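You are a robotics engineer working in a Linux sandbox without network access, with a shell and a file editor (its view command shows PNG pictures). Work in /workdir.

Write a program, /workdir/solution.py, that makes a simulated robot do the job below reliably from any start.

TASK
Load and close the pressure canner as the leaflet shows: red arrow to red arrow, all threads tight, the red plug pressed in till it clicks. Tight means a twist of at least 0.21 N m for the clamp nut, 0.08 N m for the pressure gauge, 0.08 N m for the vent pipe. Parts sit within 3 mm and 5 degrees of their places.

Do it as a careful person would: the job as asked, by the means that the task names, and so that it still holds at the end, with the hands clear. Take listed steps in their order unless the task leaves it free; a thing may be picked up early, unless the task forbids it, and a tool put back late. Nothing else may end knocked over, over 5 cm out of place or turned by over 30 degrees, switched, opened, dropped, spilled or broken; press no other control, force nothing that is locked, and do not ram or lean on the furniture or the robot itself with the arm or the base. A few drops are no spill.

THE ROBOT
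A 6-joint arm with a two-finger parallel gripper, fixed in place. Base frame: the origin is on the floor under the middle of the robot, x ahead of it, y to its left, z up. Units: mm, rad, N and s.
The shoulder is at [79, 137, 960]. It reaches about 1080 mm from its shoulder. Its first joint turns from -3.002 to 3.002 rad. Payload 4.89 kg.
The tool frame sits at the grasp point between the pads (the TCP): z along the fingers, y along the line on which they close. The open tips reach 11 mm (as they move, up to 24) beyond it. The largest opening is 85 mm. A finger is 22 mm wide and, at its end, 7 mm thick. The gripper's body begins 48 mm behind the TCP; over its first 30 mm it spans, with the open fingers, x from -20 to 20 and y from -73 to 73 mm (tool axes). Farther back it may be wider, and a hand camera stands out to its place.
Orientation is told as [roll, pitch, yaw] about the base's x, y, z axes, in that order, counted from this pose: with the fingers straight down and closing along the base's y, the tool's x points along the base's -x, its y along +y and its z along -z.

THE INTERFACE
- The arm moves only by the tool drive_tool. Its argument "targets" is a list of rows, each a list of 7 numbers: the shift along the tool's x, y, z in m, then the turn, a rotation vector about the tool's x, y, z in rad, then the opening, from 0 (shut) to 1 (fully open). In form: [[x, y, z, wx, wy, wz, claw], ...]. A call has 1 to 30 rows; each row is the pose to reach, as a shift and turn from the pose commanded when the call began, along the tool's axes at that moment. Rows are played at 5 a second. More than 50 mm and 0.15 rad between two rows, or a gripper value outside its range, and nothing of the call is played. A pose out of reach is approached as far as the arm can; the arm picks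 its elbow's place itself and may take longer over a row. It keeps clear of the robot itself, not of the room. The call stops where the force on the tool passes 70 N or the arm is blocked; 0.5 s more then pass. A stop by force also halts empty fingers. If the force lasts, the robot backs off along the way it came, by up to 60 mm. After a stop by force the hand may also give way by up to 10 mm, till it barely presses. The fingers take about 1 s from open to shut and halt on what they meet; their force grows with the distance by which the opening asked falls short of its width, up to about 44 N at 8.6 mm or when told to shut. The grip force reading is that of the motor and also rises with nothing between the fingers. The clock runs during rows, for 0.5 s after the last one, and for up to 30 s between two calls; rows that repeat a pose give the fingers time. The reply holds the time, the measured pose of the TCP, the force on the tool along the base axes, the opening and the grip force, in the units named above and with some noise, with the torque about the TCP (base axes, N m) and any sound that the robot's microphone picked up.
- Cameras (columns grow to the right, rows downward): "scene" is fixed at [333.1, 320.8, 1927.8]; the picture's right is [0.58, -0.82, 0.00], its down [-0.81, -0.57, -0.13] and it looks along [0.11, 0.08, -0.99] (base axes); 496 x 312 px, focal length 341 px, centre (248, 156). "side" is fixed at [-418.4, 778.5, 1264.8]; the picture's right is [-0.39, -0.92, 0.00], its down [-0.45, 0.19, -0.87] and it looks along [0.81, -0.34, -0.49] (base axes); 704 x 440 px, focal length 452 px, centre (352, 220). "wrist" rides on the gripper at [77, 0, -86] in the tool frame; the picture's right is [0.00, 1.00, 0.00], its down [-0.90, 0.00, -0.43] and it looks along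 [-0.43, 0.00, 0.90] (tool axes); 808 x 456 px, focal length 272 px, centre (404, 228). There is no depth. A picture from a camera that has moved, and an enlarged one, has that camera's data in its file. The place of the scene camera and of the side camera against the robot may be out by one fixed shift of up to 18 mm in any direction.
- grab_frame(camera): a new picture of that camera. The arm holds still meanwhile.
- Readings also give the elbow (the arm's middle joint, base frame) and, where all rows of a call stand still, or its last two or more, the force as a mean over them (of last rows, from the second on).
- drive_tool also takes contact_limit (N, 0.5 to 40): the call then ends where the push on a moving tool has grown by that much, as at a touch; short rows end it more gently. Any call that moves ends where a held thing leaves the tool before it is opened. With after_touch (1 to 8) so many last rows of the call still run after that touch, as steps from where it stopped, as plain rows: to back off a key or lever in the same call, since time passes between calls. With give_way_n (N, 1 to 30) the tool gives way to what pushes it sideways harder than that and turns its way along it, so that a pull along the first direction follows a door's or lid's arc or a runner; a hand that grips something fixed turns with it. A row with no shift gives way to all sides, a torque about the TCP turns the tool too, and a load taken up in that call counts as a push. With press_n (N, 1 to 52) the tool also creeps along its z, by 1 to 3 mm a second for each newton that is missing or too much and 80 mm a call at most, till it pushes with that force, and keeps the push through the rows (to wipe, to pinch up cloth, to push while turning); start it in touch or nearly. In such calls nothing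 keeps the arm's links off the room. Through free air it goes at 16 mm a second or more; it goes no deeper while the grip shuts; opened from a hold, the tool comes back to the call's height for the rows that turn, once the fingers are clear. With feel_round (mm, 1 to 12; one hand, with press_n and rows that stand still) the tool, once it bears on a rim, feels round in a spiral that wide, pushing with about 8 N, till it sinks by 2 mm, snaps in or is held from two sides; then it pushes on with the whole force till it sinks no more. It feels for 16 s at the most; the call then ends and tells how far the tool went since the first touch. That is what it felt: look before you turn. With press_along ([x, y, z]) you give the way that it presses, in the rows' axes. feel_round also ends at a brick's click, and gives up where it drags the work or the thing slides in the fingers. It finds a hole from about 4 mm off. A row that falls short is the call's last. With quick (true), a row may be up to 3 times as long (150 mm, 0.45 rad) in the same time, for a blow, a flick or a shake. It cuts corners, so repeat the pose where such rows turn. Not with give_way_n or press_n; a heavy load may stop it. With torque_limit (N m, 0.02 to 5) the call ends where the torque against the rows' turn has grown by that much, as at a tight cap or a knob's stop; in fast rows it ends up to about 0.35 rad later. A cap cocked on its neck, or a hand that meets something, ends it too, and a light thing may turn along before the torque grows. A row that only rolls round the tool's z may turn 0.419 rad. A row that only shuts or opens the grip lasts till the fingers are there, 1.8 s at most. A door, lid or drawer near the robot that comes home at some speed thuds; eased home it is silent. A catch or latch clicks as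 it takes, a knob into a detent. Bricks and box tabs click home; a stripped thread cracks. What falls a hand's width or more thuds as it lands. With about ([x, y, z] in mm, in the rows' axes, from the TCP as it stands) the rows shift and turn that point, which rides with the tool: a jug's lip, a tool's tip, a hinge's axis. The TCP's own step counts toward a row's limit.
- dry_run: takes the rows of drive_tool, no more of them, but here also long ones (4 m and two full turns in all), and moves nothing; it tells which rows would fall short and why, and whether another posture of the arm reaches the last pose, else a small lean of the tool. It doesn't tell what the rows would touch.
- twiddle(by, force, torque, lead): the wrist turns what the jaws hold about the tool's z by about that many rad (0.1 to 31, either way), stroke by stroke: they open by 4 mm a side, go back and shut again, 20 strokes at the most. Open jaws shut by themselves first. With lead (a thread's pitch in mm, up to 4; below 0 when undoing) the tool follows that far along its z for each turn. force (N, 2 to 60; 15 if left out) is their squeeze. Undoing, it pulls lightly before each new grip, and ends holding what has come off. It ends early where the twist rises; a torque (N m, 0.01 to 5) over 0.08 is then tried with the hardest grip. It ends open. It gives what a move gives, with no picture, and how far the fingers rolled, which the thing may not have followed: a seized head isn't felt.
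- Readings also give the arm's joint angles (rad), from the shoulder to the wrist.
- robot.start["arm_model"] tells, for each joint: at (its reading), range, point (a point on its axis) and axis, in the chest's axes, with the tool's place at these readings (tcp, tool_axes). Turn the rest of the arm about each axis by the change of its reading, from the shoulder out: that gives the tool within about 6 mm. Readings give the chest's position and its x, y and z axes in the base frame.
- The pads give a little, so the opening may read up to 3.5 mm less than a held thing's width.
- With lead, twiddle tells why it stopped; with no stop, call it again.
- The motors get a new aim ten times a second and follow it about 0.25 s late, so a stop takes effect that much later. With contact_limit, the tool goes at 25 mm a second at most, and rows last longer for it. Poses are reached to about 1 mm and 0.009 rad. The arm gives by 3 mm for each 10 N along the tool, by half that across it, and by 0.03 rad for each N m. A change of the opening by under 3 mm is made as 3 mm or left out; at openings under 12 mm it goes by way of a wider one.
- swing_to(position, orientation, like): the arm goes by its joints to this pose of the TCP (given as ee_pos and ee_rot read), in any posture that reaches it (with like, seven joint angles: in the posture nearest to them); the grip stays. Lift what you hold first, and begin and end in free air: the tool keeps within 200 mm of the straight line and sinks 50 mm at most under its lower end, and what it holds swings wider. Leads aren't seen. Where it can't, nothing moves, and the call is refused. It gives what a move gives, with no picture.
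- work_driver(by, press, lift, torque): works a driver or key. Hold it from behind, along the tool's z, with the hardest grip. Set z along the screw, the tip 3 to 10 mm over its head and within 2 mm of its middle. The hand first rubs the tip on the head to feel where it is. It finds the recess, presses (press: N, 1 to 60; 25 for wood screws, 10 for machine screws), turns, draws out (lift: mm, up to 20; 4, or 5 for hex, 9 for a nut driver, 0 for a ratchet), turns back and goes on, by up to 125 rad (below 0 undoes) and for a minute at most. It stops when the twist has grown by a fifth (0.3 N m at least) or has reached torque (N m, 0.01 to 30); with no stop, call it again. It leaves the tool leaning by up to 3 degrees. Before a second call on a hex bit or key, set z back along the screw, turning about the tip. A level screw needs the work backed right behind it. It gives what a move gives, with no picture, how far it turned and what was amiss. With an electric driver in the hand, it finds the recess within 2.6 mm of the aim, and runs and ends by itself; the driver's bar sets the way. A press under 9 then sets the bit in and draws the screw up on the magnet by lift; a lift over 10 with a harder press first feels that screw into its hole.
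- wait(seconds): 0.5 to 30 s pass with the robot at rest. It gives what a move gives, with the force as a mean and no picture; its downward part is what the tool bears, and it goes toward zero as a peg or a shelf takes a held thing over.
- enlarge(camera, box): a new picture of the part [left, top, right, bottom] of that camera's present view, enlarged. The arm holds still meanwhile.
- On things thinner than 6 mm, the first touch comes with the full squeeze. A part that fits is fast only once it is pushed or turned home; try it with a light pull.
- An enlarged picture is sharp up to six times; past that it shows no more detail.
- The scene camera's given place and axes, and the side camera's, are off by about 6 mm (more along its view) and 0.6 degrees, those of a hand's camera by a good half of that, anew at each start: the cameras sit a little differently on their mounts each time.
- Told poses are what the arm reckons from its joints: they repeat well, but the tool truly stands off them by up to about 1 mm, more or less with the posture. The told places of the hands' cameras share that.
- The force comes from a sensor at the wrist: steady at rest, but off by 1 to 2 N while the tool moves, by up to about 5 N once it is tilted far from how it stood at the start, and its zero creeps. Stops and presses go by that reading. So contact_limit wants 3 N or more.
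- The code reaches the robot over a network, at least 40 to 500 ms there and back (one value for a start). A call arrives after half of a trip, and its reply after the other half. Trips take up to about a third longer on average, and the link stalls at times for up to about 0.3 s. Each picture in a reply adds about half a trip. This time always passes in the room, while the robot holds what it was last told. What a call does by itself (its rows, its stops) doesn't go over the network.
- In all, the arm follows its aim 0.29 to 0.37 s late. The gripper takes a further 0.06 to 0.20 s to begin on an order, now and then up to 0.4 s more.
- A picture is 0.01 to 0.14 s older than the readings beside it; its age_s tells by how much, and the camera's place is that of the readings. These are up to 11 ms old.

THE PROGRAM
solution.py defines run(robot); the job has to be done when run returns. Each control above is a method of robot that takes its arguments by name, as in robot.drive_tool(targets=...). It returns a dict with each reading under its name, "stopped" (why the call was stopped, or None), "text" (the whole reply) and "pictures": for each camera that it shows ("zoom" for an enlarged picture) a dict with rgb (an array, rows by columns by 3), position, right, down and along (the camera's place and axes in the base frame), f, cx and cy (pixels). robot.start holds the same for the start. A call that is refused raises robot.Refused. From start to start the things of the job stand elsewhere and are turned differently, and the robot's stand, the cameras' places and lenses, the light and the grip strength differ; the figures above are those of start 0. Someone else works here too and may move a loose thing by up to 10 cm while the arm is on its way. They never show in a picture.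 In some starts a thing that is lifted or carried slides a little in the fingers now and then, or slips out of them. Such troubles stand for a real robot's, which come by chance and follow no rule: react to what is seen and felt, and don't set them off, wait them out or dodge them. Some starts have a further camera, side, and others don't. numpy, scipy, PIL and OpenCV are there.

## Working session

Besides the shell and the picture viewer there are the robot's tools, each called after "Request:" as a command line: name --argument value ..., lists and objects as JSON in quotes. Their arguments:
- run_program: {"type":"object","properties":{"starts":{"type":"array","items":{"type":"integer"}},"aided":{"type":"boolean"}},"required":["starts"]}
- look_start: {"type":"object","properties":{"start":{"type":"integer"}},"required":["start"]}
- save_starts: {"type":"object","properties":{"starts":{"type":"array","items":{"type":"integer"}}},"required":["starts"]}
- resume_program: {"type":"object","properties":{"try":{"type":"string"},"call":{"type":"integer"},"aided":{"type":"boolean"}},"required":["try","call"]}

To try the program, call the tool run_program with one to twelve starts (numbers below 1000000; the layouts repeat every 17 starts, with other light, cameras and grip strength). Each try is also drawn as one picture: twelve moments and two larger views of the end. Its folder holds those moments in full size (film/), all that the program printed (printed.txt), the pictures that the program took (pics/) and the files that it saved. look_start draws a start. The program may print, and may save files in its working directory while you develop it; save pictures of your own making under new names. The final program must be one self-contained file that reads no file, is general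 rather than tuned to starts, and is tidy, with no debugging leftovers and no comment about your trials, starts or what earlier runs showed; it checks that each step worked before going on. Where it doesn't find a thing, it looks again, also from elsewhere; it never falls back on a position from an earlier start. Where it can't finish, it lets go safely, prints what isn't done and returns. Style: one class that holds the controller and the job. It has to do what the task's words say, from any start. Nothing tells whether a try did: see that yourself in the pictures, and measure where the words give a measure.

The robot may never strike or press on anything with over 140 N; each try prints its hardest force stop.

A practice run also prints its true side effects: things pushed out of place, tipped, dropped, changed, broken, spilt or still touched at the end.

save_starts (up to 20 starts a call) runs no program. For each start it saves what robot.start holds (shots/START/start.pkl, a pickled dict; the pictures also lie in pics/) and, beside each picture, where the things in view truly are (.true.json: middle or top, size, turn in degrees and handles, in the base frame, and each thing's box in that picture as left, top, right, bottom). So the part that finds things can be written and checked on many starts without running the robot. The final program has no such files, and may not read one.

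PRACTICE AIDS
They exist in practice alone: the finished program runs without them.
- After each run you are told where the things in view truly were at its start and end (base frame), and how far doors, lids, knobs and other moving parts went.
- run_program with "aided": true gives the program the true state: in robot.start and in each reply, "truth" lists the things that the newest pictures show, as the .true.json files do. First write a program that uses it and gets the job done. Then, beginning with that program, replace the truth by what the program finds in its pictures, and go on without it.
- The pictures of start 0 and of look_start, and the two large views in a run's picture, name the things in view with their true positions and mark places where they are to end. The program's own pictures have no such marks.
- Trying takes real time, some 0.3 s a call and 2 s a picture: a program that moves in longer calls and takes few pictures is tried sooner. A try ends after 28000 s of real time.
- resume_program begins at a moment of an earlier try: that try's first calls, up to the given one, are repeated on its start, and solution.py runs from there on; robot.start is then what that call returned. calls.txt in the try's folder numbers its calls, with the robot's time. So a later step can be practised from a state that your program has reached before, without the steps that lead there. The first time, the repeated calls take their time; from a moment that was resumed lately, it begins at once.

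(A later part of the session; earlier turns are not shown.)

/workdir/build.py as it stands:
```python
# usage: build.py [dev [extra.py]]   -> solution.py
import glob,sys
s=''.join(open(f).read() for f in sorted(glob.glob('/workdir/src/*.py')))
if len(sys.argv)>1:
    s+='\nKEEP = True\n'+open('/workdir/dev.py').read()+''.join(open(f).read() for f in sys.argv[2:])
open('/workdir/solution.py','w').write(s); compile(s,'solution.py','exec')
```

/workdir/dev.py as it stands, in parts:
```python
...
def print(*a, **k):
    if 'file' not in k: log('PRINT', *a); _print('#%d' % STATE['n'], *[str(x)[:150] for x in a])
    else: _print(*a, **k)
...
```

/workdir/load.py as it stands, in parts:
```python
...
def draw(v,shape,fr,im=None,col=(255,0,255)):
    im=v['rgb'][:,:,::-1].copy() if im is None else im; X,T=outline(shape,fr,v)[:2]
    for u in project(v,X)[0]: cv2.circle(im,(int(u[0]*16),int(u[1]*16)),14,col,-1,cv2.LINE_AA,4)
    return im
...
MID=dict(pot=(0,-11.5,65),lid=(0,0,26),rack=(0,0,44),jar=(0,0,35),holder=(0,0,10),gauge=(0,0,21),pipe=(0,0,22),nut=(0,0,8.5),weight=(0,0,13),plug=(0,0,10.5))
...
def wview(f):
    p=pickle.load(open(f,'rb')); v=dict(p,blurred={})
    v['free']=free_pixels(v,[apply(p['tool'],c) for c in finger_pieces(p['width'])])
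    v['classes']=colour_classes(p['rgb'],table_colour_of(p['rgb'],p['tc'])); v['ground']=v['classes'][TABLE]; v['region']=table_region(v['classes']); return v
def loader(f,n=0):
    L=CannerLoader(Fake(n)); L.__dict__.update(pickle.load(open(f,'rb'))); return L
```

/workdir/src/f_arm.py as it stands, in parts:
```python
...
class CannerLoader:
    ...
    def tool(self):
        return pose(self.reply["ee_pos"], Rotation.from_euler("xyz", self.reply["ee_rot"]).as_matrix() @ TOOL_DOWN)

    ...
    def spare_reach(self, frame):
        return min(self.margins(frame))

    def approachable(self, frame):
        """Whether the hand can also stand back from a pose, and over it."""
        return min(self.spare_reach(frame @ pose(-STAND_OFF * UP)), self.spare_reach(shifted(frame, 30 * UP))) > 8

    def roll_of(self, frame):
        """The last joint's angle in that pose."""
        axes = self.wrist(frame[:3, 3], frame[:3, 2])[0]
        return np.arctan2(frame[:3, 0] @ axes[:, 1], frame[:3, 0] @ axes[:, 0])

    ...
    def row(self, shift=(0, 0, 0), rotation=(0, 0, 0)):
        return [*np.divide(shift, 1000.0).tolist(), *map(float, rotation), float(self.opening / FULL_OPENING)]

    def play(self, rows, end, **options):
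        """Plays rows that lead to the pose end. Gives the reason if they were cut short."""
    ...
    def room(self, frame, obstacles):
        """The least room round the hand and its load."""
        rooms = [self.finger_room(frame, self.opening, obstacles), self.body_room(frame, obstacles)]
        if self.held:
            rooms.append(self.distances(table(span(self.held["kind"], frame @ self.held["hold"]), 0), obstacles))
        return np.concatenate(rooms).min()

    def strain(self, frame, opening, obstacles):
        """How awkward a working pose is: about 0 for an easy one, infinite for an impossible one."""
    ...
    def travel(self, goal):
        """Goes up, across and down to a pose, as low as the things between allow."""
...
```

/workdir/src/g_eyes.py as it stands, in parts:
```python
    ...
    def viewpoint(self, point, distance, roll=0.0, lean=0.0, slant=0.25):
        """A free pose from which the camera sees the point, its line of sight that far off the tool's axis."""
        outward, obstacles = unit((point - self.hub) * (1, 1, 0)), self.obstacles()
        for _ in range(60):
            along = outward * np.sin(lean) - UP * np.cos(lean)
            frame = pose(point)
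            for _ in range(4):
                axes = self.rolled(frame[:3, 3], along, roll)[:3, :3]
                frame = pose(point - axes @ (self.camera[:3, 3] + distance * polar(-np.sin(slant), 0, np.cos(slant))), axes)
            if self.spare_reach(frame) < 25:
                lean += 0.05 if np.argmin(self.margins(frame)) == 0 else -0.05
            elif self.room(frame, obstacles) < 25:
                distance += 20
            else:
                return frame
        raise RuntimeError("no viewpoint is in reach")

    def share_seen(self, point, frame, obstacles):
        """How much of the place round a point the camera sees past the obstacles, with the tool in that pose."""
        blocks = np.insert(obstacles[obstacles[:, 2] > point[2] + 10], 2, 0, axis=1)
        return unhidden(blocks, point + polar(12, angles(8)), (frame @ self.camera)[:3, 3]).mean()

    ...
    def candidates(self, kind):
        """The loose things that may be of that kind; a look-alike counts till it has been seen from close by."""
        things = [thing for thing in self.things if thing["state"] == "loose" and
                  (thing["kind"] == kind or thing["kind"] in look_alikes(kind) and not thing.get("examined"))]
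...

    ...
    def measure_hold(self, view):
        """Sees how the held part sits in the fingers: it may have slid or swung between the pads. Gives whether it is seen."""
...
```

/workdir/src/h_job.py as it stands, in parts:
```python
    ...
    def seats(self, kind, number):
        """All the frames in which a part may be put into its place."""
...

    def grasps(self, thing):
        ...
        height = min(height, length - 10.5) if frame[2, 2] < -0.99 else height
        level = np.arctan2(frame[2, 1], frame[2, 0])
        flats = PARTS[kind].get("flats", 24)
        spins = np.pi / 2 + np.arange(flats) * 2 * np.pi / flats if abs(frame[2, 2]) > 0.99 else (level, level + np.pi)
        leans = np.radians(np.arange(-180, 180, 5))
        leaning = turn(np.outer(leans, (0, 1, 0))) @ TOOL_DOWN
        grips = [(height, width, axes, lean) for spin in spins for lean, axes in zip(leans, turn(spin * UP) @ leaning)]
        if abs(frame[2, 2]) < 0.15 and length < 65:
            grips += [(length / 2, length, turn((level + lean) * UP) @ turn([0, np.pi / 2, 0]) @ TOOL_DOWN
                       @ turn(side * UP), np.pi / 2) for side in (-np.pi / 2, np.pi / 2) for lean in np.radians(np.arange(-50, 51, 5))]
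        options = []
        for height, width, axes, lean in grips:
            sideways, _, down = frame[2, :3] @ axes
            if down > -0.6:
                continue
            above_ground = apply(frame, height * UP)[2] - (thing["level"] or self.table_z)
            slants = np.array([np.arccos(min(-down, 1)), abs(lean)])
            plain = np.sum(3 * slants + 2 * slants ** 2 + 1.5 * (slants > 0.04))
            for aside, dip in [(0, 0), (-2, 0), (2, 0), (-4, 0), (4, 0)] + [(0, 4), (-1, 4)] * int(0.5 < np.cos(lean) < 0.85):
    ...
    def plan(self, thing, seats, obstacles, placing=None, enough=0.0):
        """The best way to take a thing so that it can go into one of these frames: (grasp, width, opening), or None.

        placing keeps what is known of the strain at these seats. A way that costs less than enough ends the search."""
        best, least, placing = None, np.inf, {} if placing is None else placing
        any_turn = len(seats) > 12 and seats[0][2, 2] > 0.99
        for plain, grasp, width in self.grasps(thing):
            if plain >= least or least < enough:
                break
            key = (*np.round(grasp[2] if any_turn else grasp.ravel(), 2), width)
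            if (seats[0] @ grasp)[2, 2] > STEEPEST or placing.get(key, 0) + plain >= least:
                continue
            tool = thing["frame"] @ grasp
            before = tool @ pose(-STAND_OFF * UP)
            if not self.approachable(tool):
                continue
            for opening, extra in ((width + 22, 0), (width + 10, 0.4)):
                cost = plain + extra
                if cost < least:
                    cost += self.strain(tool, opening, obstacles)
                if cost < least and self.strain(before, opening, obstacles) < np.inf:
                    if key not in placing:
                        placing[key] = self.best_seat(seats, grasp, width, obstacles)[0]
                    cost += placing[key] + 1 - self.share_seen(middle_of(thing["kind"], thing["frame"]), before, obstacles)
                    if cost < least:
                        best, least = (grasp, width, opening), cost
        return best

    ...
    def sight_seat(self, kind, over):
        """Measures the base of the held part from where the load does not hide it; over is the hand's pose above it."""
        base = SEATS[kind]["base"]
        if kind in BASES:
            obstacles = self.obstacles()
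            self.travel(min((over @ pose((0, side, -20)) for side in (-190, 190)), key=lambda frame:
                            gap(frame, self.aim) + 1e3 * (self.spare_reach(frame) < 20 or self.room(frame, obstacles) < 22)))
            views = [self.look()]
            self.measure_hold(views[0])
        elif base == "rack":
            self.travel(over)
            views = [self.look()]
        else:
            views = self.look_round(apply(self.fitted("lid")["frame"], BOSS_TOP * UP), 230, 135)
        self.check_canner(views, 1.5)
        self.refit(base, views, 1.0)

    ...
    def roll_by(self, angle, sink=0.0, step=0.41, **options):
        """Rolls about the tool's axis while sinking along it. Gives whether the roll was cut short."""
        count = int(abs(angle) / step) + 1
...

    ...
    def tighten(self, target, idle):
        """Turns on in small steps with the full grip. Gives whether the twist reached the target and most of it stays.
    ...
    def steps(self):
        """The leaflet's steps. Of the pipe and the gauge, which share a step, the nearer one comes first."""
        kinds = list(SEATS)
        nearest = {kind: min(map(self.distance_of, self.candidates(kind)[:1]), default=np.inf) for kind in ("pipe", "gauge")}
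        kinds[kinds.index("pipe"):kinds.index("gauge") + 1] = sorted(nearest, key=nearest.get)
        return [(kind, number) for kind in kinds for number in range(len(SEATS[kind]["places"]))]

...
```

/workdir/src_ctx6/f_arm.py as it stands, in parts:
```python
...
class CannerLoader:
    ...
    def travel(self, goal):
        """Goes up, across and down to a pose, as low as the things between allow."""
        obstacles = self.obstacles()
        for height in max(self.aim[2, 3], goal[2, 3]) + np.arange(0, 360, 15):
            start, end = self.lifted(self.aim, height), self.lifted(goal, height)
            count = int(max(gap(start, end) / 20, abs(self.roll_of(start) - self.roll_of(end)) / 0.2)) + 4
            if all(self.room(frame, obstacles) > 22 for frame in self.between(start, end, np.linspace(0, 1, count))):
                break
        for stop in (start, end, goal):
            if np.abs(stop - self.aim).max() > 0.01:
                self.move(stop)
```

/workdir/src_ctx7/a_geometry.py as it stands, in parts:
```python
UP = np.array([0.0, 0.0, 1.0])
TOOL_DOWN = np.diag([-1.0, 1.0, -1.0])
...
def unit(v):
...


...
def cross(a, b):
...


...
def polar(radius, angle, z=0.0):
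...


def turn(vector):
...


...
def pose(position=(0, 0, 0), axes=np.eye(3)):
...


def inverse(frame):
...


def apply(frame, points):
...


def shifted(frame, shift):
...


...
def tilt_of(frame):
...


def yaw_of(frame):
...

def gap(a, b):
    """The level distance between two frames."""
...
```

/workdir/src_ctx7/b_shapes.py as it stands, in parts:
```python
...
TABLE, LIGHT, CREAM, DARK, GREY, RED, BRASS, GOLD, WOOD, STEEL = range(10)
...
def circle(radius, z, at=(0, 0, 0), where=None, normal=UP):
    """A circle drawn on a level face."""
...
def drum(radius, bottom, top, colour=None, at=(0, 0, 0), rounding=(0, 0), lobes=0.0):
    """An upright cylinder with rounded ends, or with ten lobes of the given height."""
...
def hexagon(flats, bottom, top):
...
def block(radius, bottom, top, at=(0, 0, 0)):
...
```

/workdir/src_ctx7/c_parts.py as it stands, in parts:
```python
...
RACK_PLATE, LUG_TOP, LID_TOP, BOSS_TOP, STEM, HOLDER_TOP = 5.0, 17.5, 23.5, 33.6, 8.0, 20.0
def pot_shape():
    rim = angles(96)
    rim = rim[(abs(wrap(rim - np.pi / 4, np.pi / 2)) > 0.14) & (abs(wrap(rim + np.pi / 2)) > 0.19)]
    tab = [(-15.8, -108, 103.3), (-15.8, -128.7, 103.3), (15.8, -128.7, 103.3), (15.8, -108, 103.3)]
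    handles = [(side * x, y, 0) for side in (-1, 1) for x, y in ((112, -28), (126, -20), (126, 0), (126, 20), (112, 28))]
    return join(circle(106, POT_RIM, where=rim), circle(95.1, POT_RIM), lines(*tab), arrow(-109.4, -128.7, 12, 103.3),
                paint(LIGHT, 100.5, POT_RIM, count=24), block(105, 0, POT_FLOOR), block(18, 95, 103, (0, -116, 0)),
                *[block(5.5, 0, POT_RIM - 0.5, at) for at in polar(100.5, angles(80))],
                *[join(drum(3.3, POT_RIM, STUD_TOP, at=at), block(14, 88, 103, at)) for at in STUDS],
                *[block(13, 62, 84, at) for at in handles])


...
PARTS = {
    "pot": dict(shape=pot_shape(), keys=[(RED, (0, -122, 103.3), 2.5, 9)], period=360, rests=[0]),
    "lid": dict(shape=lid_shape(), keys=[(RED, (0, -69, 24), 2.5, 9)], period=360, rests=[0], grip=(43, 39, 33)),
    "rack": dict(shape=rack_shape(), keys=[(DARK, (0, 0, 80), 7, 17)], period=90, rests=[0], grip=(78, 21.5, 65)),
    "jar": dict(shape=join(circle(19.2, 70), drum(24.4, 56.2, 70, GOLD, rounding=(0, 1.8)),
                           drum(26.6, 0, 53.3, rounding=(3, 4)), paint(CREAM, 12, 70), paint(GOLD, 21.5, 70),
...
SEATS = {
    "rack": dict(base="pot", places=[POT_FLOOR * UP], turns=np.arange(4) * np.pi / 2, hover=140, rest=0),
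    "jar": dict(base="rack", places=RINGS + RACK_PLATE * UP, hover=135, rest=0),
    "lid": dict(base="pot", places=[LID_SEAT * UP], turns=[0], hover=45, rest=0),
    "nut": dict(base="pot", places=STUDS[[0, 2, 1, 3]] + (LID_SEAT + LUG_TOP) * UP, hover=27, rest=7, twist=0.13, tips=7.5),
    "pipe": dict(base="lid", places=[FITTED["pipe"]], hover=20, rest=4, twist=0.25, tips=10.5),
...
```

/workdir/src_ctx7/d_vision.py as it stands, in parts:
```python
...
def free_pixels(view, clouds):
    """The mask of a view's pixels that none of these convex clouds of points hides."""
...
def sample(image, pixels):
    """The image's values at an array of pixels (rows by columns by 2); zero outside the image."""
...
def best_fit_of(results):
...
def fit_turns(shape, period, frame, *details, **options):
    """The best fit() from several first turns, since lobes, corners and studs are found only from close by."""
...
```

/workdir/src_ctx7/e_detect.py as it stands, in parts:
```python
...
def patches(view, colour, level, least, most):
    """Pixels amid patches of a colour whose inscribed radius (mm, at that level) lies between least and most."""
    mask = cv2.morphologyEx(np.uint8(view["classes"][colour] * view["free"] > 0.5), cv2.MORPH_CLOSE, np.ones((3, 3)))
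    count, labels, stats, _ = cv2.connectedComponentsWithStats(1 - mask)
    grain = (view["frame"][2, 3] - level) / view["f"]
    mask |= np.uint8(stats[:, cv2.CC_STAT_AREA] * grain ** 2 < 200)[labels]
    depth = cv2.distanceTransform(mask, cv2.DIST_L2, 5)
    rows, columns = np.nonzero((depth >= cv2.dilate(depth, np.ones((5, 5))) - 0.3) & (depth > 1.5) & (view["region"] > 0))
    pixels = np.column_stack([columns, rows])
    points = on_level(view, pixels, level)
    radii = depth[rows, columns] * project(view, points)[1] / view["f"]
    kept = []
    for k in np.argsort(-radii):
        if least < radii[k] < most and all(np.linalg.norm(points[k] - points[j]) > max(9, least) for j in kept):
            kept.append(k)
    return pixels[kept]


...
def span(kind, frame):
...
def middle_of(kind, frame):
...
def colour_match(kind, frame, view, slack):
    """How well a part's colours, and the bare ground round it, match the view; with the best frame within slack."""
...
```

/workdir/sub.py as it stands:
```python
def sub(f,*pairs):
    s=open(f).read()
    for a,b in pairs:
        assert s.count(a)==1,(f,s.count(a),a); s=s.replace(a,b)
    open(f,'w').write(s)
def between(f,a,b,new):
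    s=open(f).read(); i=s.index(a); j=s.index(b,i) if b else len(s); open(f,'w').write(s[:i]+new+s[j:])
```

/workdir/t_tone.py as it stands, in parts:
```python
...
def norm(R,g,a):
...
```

```bash
cd /workdir && cat > t_a.py <<'E'
from load import *
ims=[]
for w in (64,78):
    L=loader(f'runs/020_start1/s072_rack0.pkl',1)
    v=wview(f'runs/020_start1/w{w:03d}.pkl'); tool=v['tool']; print(tool[:3,:3])
    tr=[t for t in v['truth'] if t['name']=='jar rack'][0]; print(tr)
    thing=L.held; part=PARTS['rack']
    across=unit(tool[:3,1]*(1,1,0)); axes=np.column_stack([np.cross(across, UP), across, UP]); pivot=apply(thing["hold"], part["grip"][0] * UP)
    best=None
    for swing in np.linspace(-0.45,0.45,10):
        swung = pose(pivot, turn([0, swing, 0])) @ pose(-pivot) @ thing["hold"]
        f0=shifted(tool@swung,-2*UP)
        f,s,_=fit_turns(part['shape'],0,f0,[v],[1,.3,2,.01,.05,.06],(5,3.5,2.5,1.5,1,.7),axes=axes)
        print('%.2f %.2f'%(swing,s),np.degrees(tilt_of(f)).round(1),apply(f,MID['rack'])-tr['centre'])
    ims.append(draw(v,part['shape'],tool@thing['hold']))
cv2.imwrite('v/m.png',np.vstack(ims))
E
OMP_NUM_THREADS=1 timeout 200 python t_a.py
```

```text
[[-0.77 -0.64 -0.  ]
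 [-0.64  0.77  0.  ]
 [-0.    0.   -1.  ]]
{'name': 'jar rack', 'centre': [643.0, 461.0, 944.0], 'size': [180.0, 180.0, 88.0], 'yaw': -41.0, 'tilt': 10, 'foot_top_z': [884.0, 1004.0]}
-0.45 0.18 25.7 [8.45 6.19 1.23]
-0.35 0.18 19.2 [ 5.43  4.36 -0.02]
-0.25 0.19 13.6 [ 3.41  2.37 -1.76]
-0.15 0.23 10.5 [ 0.53 -0.48 -1.85]
-0.05 0.23 3.8 [-1.71 -1.79 -2.11]
0.05 0.13 2.7 [-4.3  -4.09 -2.51]
0.15 0.14 9.0 [-6.88 -6.38 -2.25]
0.25 0.17 15.1 [-9.52 -8.6  -1.31]
0.35 0.15 20.8 [-11.47 -10.37  -0.28]
0.45 0.13 26.6 [-14.07 -12.65   0.06]
[[-0.77 -0.64 -0.  ]
 [-0.64  0.77 -0.  ]
 [ 0.   -0.   -1.  ]]
{'name': 'jar rack', 'centre': [523.0, 608.0, 924.0], 'size': [180.0, 180.0, 88.0], 'yaw': -42.0, 'tilt': 17, 'foot_top_z': [852.0, 996.0]}
-0.45 0.17 25.9 [5.72 4.3  0.7 ]
-0.35 0.19 20.7 [ 3.51  2.04 -1.37]
-0.25 0.31 16.9 [ 0.92 -0.6  -1.35]
-0.15 0.21 9.8 [-2.39 -2.7  -0.82]
-0.05 0.17 4.2 [-4.73 -4.47 -1.03]
0.05 0.19 2.6 [-6.97 -6.68 -3.4 ]
0.15 0.18 7.8 [-9.08 -8.46 -2.47]
0.25 0.13 14.1 [-12.15 -10.76  -0.7 ]
0.35 0.17 20.0 [-13.98 -12.74  -1.44]
0.45 0.16 25.9 [-16.16 -14.69  -0.36]
```

View /workdir/v/m.png

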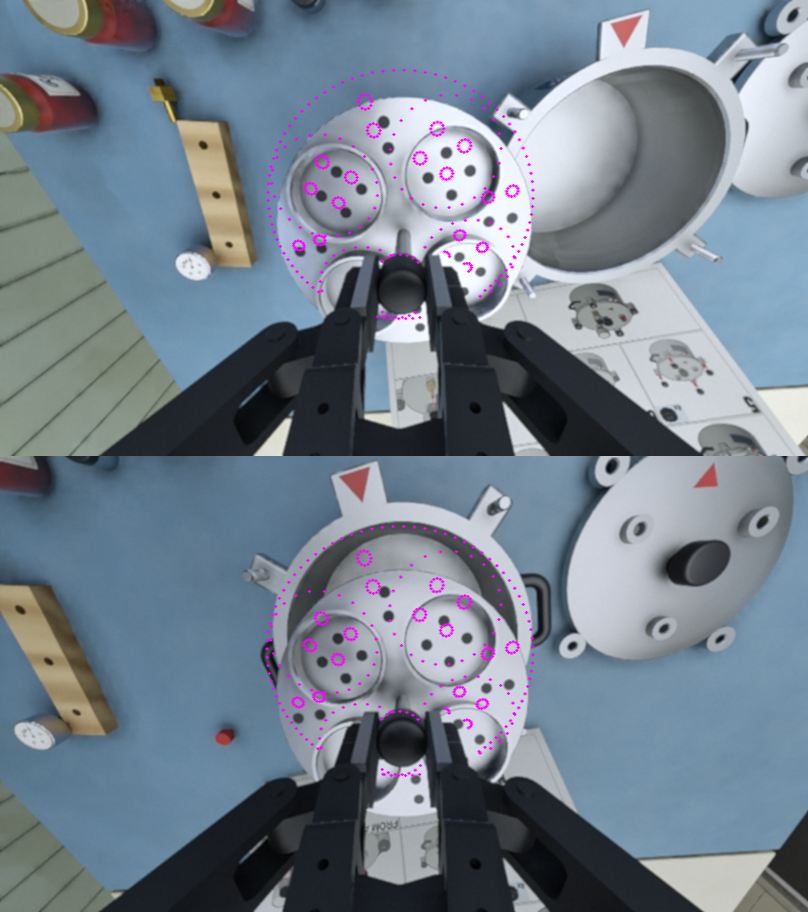

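```bash
cd /workdir && cat > e5.py <<'E'
from sub import *
between('src/g_eyes.py','    def measure_hold',None,'''    def measure_hold(self, view):
        """Sees how the held part sits in the fingers, where it may have slid or swung. Gives whether it is seen."""
        thing, tool = self.held, self.tool()
        part, across = PARTS[thing["kind"]], unit(tool[:3, 1] * (1, 1, 0))
        axes, pivot = np.column_stack([np.cross(across, UP), across, UP]), apply(thing["hold"], part["grip"][0] * UP)

        def attempt(slide, play, handicap, swing=0.0):
            start = shifted(tool @ pose(pivot, turn([0, swing, 0])) @ pose(-pivot) @ thing["hold"], -slide * UP)
            period = part["period"] * (part["period"] <= 60 or swing != 0)
            frame, support, _ = fit_turns(part["shape"], period, start, [view], [play, 0.3, 2, 0.01, 0.05, 0.06],
                                          (5, 3.5, 2.5, 1.5, 1, 0.7), axes=axes)
            return frame, support - handicap

        results = [attempt(0, 0.15, 0), attempt(6, 0.15, 0.03), attempt(0, 2, 0.12), attempt(6, 2, 0.15)]
        if best_fit_of(results)[1] < 0.5:
            results += [attempt(2, 1, 0.15, swing) for swing in np.linspace(-0.45, 0.45, 16)]
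        frame, support = best_fit_of(results)
        if support > 0.3:
            thing["hold"] = inverse(tool) @ frame
        return support > 0.3
''')
E
python e5.py && cat > t_a.py <<'E'
from load import *
for snap,ws in (('s072',(64,67,75,78,86,89)),):
  for w in ws:
    L=loader(f'runs/020_start1/{snap}_rack0.pkl',1)
    v=wview(f'runs/020_start1/w{w:03d}.pkl'); L.tool=lambda: v['tool']
    t0=time.time(); r=L.measure_hold(v); f=v['tool']@L.held['hold']
    tr=[t for t in v['truth'] if t['name']=='jar rack'][0]
    print(w,r,'%.1fs'%(time.time()-t0),np.degrees(tilt_of(f)).round(1),tr['tilt'],np.degrees(yaw_of(f)).round(1),tr['yaw'],apply(f,MID['rack'])-tr['centre'])
E
OMP_NUM_THREADS=1 timeout 200 python t_a.py; (OMP_NUM_THREADS=1 timeout 500 python t_reg.py src > e_new.txt &  OMP_NUM_THREADS=1 timeout 500 python t_reg.py src_ctx7 > e_old.txt; wait); wc -l e_new.txt e_old.txt; diff e_new.txt e_old.txt
```

```text
64 True 0.8s 10.0 10 49.3 -41.0 [ 0.4   1.23 -1.58]
67 True 0.8s 9.9 10 49.4 -41.0 [ 0.18  1.68 -1.56]
75 True 0.8s 16.7 17 48.7 -42.0 [ 0.53  1.55 -1.04]
78 True 0.7s 16.6 17 48.7 -42.0 [ 0.44  0.82 -1.17]
86 True 0.7s 18.8 19 49.9 -41.0 [ 0.82  1.08 -1.93]
89 True 0.7s 18.6 19 49.9 -41.0 [-0.01  1.51 -0.94]
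  153 e_new.txt
  153 e_old.txt
  306 total
```

```bash
cd /workdir && python build.py && awk 'length>124{print FILENAME": "FNR": "length}' src/*.py | wc -l; awk 'length>130{print FILENAME": "FNR": "length": "$0}' src/*.py; awk '{if(length>m)m=length}END{print m}' solution.py; python - <<'E'
import ast,re
s=open('/workdir/solution.py').read(); t=ast.parse(s)
names=[n.name for n in ast.walk(t) if isinstance(n,ast.FunctionDef)]+[x.id for n in t.body if isinstance(n,ast.Assign) for x in ast.walk(n) if isinstance(x,ast.Name) and isinstance(x.ctx,ast.Store)]
print([n for n in names if len(re.findall(r'\b'+n+r'\b',s))<2])
for f in ast.walk(t):
    if isinstance(f,ast.FunctionDef):
        st={x.id for x in ast.walk(f) if isinstance(x,ast.Name) and isinstance(x.ctx,ast.Store)}|{a.arg for a in f.args.args}
        ld={x.id for x in ast.walk(f) if isinstance(x,ast.Name) and isinstance(x.ctx,ast.Load)}
        u=st-ld-{'_','self'}
        if u: print(f.name,u)
E
wc solution.py; python build.py dev
```

```text
10
src/h_job.py: 29: 135:                        @ turn(side * UP), np.pi / 2) for side in (-np.pi / 2, np.pi / 2) for lean in np.radians(np.arange(-50, 51, 5))]
135
['__init__']
patches {'count'}
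 1673 11053 90640 solution.py
```

```bash
cd /workdir && awk 'length>120{print FILENAME":"FNR": "$0}' src/*.py
```

```text
src/c_parts.py:13:     handles = [(side * x, y, 0) for side in (-1, 1) for x, y in ((112, -28), (126, -20), (126, 0), (126, 20), (112, 28))]
src/c_parts.py:60:     "gauge": dict(shape=join(drum(22.1, 21.8, 42, STEEL, rounding=(1, 2.7)), circle(19.9, 42), hexagon(18.2, STEM, 21.8),
src/c_parts.py:97:     "nut": dict(base="pot", places=STUDS[[0, 2, 1, 3]] + (LID_SEAT + LUG_TOP) * UP, hover=27, rest=7, twist=0.13, tips=7.5),
src/e_detect.py:67:     rows, columns = np.nonzero((depth >= cv2.dilate(depth, np.ones((5, 5))) - 0.3) & (depth > 1.5) & (view["region"] > 0))
src/f_arm.py:45:         joints = centre + np.array([0 * side, self.wrist_offset * inward, self.wrist_offset * inward - self.side_offset * side])
src/f_arm.py:148:         low, high = np.min(balls[:, :3] - balls[:, 3:], axis=0) - horizon, np.max(balls[:, :3] + balls[:, 3:], axis=0) + horizon
src/f_arm.py:206:             shares = np.linspace(0, 1, int(max(gap(start, end) / 20, abs(self.roll_of(start) - self.roll_of(end)) / 0.2)) + 4)
src/f_arm.py:207:             if all(self.room(frame, obstacles) > 22 for a, b in zip(stops, stops[1:]) for frame in self.between(a, b, shares)):
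src/g_eyes.py:33:         return dict(view, free=view["free"] * free_pixels(view, [span(self.held["kind"], self.tool() @ self.held["hold"])]))
src/g_eyes.py:43:                 frame = pose(point - axes @ (self.camera[:3, 3] + distance * polar(-np.sin(slant), 0, np.cos(slant))), axes)
src/g_eyes.py:101:         for distance, roll, lean in ((330, -2.6, 0), (230, -1.1, -0.1), (300, 0, 0.45), (230, 1.1, -0.1), (330, 2.6, 0.3)):
src/g_eyes.py:118:         backdrops = [cv2.erode(np.float32(view["classes"][TABLE] > 0.6) * view["free"] * view["region"], np.ones((3, 3)))
src/g_eyes.py:129:         behind = np.any([sample(np.float32(bare), (self.hub[:2] + share * (cells[..., :2] - self.hub[:2]) - steps[0]) / 15) > 0.5
src/h_job.py:29:                        @ turn(side * UP), np.pi / 2) for side in (-np.pi / 2, np.pi / 2) for lean in np.radians(np.arange(-50, 51, 5))]
src/h_job.py:38:             for aside, dip in [(0, 0), (-2, 0), (2, 0), (-4, 0), (4, 0)] + [(0, 4), (-1, 4)] * int(0.5 < np.cos(lean) < 0.85):
src/h_job.py:41:                     depth = min(depth, (height - lowest + dip + aside * axes[2, 0] - 11 * abs(axes[2, 0])) / np.cos(lean))
src/h_job.py:49:         options = sorted(((self.strain(seat @ grasp, width + 9, obstacles), seat) for seat in seats), key=lambda s: s[0])
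src/h_job.py:76:                     cost += placing[key] + 1 - self.share_seen(middle_of(thing["kind"], thing["frame"]), before, obstacles)
src/h_job.py:91:             if support < 0.35 or gap(thing["frame"], before) > 5 or colour_match(kind, thing["frame"], view, 0)[0] < 0.15:
src/h_job.py:113:         """Slides the held thing out from under the pot's handles and lugs, if need be, the way that has the most room."""
src/h_job.py:124:             shift = max(shifts, key=lambda s: 3 * min(room(s, overhang), 6) + min(room(s, obstacles), 6) - np.linalg.norm(s) / 30)
src/h_job.py:157:         """A plan and frames on the table for a thing that lies awkwardly, if possible such that it can go on from there."""
src/h_job.py:223:                             gap(frame, self.aim) + 1e3 * (self.spare_reach(frame) < 20 or self.room(frame, obstacles) < 22)))
src/h_job.py:240:         seat = self.seat(kind, number, like=seat) if "turns" in spec else pose(self.seat(kind, number)[:3, 3], seat[:3, :3])
src/h_job.py:254:             self.play([self.row()] * 3, self.aim, press_n=9, feel_round=3, press_along=(-UP @ self.aim[:3, :3]).tolist())
src/h_job.py:303:             thing["snug"] = (thing["snug"] or self.roll_by(stroke, sink, torque_limit=0.08)) and self.tighten(target, idle)
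src/h_job.py:421:         nearest = {kind: min(map(self.distance_of, self.candidates(kind)[:1]), default=np.inf) for kind in ("pipe", "gauge")}
```

```bash
cd /workdir && cat > e5.py <<'E'
from sub import *
sub('src/c_parts.py',
('''    handles = [(side * x, y, 0) for side in (-1, 1) for x, y in ((112, -28), (126, -20), (126, 0), (126, 20), (112, 28))]
''','''    handle = ((112, -28), (126, -20), (126, 0), (126, 20), (112, 28))
'''),
('''*[block(13, 62, 84, at) for at in handles])''','''*[block(13, 62, 84, (side * x, y)) for side in (-1, 1) for x, y in handle])'''),
('''circle(19.9, 42), hexagon(18.2, STEM, 21.8),
                             drum(4.6, 0, STEM),''','''circle(19.9, 42),
                             hexagon(18.2, STEM, 21.8), drum(4.6, 0, STEM),'''),
('''* UP, hover=27, rest=7, twist=0.13, tips=7.5),''','''* UP,
                hover=27, rest=7, twist=0.13, tips=7.5),'''))
sub('src/e_detect.py',
('''    count, labels, stats, _ = cv2.connectedComponentsWithStats(1 - mask)''','''    _, labels, stats, _ = cv2.connectedComponentsWithStats(1 - mask)'''),
('''    rows, columns = np.nonzero((depth >= cv2.dilate(depth, np.ones((5, 5))) - 0.3) & (depth > 1.5) & (view["region"] > 0))
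''','''    ridge = (depth >= cv2.dilate(depth, np.ones((5, 5))) - 0.3) & (depth > 1.5)
    rows, columns = np.nonzero(ridge & (view["region"] > 0))
'''))
sub('src/f_arm.py',
('''        joints = centre + np.array([0 * side, self.wrist_offset * inward, self.wrist_offset * inward - self.side_offset * side])
''','''        knuckle = centre + self.wrist_offset * inward
        joints = np.array([centre, knuckle, knuckle - self.side_offset * side])
'''),
('''        low, high = np.min(balls[:, :3] - balls[:, 3:], axis=0) - horizon, np.max(balls[:, :3] + balls[:, 3:], axis=0) + horizon
''','''        low = np.min(balls[:, :3] - balls[:, 3:], axis=0) - horizon
        high = np.max(balls[:, :3] + balls[:, 3:], axis=0) + horizon
'''),
('''            shares = np.linspace(0, 1, int(max(gap(start, end) / 20, abs(self.roll_of(start) - self.roll_of(end)) / 0.2)) + 4)
            if all(self.room(frame, obstacles) > 22 for a, b in zip(stops, stops[1:]) for frame in self.between(a, b, shares)):
''','''            count = int(max(gap(start, end) / 20, abs(self.roll_of(start) - self.roll_of(end)) / 0.2)) + 4
            path = (frame for a, b in zip(stops, stops[1:]) for frame in self.between(a, b, np.linspace(0, 1, count)))
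            if all(self.room(frame, obstacles) > 22 for frame in path):
'''))
sub('src/g_eyes.py',
('''        return dict(view, free=view["free"] * free_pixels(view, [span(self.held["kind"], self.tool() @ self.held["hold"])]))
''','''        load = span(self.held["kind"], self.tool() @ self.held["hold"])
        return dict(view, free=view["free"] * free_pixels(view, [load]))
'''),
('''                frame = pose(point - axes @ (self.camera[:3, 3] + distance * polar(-np.sin(slant), 0, np.cos(slant))), axes)
''','''                frame = pose(point - axes @ (self.camera[:3, 3] + distance * sight), axes)
'''),
('''        for _ in range(60):
            along = outward''','''        sight = polar(-np.sin(slant), 0, np.cos(slant))
        for _ in range(60):
            along = outward'''),
('''        for distance, roll, lean in ((330, -2.6, 0), (230, -1.1, -0.1), (300, 0, 0.45), (230, 1.1, -0.1), (330, 2.6, 0.3)):
''','''        stations = ((330, -2.6, 0), (230, -1.1, -0.1), (300, 0, 0.45), (230, 1.1, -0.1), (330, 2.6, 0.3))
        for distance, roll, lean in stations:
'''),
('''        backdrops = [cv2.erode(np.float32(view["classes"][TABLE] > 0.6) * view["free"] * view["region"], np.ones((3, 3)))
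                     for view in views]
''','''        backdrops = [np.float32(view["classes"][TABLE] > 0.6) * view["free"] * view["region"] for view in views]
        backdrops = [cv2.erode(backdrop, np.ones((3, 3))) for backdrop in backdrops]
'''),
('''        behind = np.any([sample(np.float32(bare), (self.hub[:2] + share * (cells[..., :2] - self.hub[:2]) - steps[0]) / 15) > 0.5
                         for share in np.linspace(0.3, 1, 30)], axis=0)
''','''        nearer = [self.hub[:2] + share * (cells[..., :2] - self.hub[:2]) for share in np.linspace(0.3, 1, 30)]
        behind = np.any([sample(np.float32(bare), (spots - steps[0]) / 15) > 0.5 for spots in nearer], axis=0)
'''))
sub('src/h_job.py',
('''            grips += [(length / 2, length, turn((level + lean) * UP) @ turn([0, np.pi / 2, 0]) @ TOOL_DOWN
                       @ turn(side * UP), np.pi / 2) for side in (-np.pi / 2, np.pi / 2) for lean in np.radians(np.arange(-50, 51, 5))]
''','''            endwise = [turn([0, np.pi / 2, 0]) @ TOOL_DOWN @ turn(side * np.pi / 2 * UP) for side in (-1, 1)]
            grips += [(length / 2, length, turn((level + lean) * UP) @ axes, np.pi / 2)
                      for axes in endwise for lean in np.radians(np.arange(-50, 51, 5))]
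'''),
('''            for aside, dip in [(0, 0), (-2, 0), (2, 0), (-4, 0), (4, 0)] + [(0, 4), (-1, 4)] * int(0.5 < np.cos(lean) < 0.85):
''','''            dipping = [(0, 4), (-1, 4)] if 0.5 < np.cos(lean) < 0.85 else []
            for aside, dip in [(0, 0), (-2, 0), (2, 0), (-4, 0), (4, 0), *dipping]:
'''),
('''                    depth = min(depth, (height - lowest + dip + aside * axes[2, 0] - 11 * abs(axes[2, 0])) / np.cos(lean))
''','''                    leeway = height - lowest + dip + aside * axes[2, 0] - 11 * abs(axes[2, 0])
                    depth = min(depth, leeway / np.cos(lean))
'''),
('''        options = sorted(((self.strain(seat @ grasp, width + 9, obstacles), seat) for seat in seats), key=lambda s: s[0])
        return next(((strain, seat) for strain, seat in options if strain == np.inf or self.approachable(seat @ grasp)),
                    (np.inf, options[0][1]))
''','''        strains = [self.strain(seat @ grasp, width + 9, obstacles) for seat in seats]
        for k in np.argsort(strains, kind="stable"):
            if strains[k] < np.inf and self.approachable(seats[k] @ grasp):
                return strains[k], seats[k]
        return np.inf, seats[np.argmin(strains)]
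'''),
('''                    cost += placing[key] + 1 - self.share_seen(middle_of(thing["kind"], thing["frame"]), before, obstacles)
''','''                    cost += placing[key] + 1 - self.share_seen(middle, before, obstacles)
'''),
('''        any_turn = len(seats) > 12 and seats[0][2, 2] > 0.99
''','''        any_turn, middle = len(seats) > 12 and seats[0][2, 2] > 0.99, middle_of(thing["kind"], thing["frame"])
'''),
('''            if support < 0.35 or gap(thing["frame"], before) > 5 or colour_match(kind, thing["frame"], view, 0)[0] < 0.15:
''','''            colours = colour_match(kind, thing["frame"], view, 0)[0]
            if support < 0.35 or colours < 0.15 or gap(thing["frame"], before) > 5:
'''),
('''        """Slides the held thing out from under the pot's handles and lugs, if need be, the way that has the most room."""
''','''        """Slides the held thing out from under the pot's handles and lugs, if need be, where there is most room."""
'''),
('''            shift = max(shifts, key=lambda s: 3 * min(room(s, overhang), 6) + min(room(s, obstacles), 6) - np.linalg.norm(s) / 30)
''','''            rooms = np.minimum([(room(shift, overhang), room(shift, obstacles)) for shift in shifts], 6)
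            shift = shifts[np.argmax(rooms @ (3, 1) - np.linalg.norm(shifts, axis=1) / 30)]
'''),
('''        """A plan and frames on the table for a thing that lies awkwardly, if possible such that it can go on from there."""
''','''        """A plan and frames on the table for a thing that lies awkwardly, at best such that it can go on from there."""
'''),
('''            self.travel(min((over @ pose((0, side, -20)) for side in (-190, 190)), key=lambda frame:
                            gap(frame, self.aim) + 1e3 * (self.spare_reach(frame) < 20 or self.room(frame, obstacles) < 22)))
''','''            sides = [over @ pose((0, side, -20)) for side in (-190, 190)]
            free = [frame for frame in sides if self.spare_reach(frame) >= 20 and self.room(frame, obstacles) >= 22]
            self.travel(min(free or sides, key=lambda frame: gap(frame, self.aim)))
'''),
('''        seat = self.seat(kind, number, like=seat) if "turns" in spec else pose(self.seat(kind, number)[:3, 3], seat[:3, :3])
''','''        sighted = self.seat(kind, number, like=seat)
        seat = sighted if "turns" in spec else pose(sighted[:3, 3], seat[:3, :3])
'''),
('''            self.play([self.row()] * 3, self.aim, press_n=9, feel_round=3, press_along=(-UP @ self.aim[:3, :3]).tolist())
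''','''            down = (-UP @ self.aim[:3, :3]).tolist()
            self.play([self.row()] * 3, self.aim, press_n=9, feel_round=3, press_along=down)
'''),
('''            thing["snug"] = (thing["snug"] or self.roll_by(stroke, sink, torque_limit=0.08)) and self.tighten(target, idle)
''','''            resists = thing["snug"] or self.roll_by(stroke, sink, torque_limit=0.08)
            thing["snug"] = resists and self.tighten(target, idle)
'''),
('''        kinds = list(SEATS)
        nearest = {kind: min(map(self.distance_of, self.candidates(kind)[:1]), default=np.inf) for kind in ("pipe", "gauge")}
''','''        kinds, pair = list(SEATS), ("pipe", "gauge")
        nearest = {kind: min(map(self.distance_of, self.candidates(kind)[:1]), default=np.inf) for kind in pair}
'''))
E
python e5.py && awk 'length>120{print FILENAME":"FNR": "$0}' src/*.py; sed -n 56,64p src/c_parts.py; OMP_NUM_THREADS=1 timeout 500 python t_reg.py src > e_new.txt; diff e_new.txt e_old.txt && echo same; python build.py dev
```

```text
                           {"skin": drum(26.6, -2, 60, RED)["skin"]}),
                keys=[(CREAM, (0, 0, 70), 10, 27), (RED, (0, 0, 28), 7, 30)], period=0, rests=[0, 90],
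                grip=(63, 49, 54)),
    "holder": dict(shape=holder_shape(), keys=[(WOOD, (0, 0, 15), 14, 32)], period=180, rests=[0]),
    "gauge": dict(shape=join(drum(22.1, 21.8, 42, STEEL, rounding=(1, 2.7)), circle(19.9, 42),
                             hexagon(18.2, STEM, 21.8), drum(4.6, 0, STEM), paint(LIGHT, 8, 42), paint(LIGHT, 15, 42),
                             paint(BRASS, 7, STEM, count=6, normal=-UP), paint(STEEL, 16, 21.8, normal=-UP)),
                  keys=[(LIGHT, (0, 0, 42), 6, 25), (BRASS, (0, 0, 13), 3.5, 13)], period=60, rests=[0, 53, 92, 180],
                  grip=(32, 44.5, 20)),
same
```

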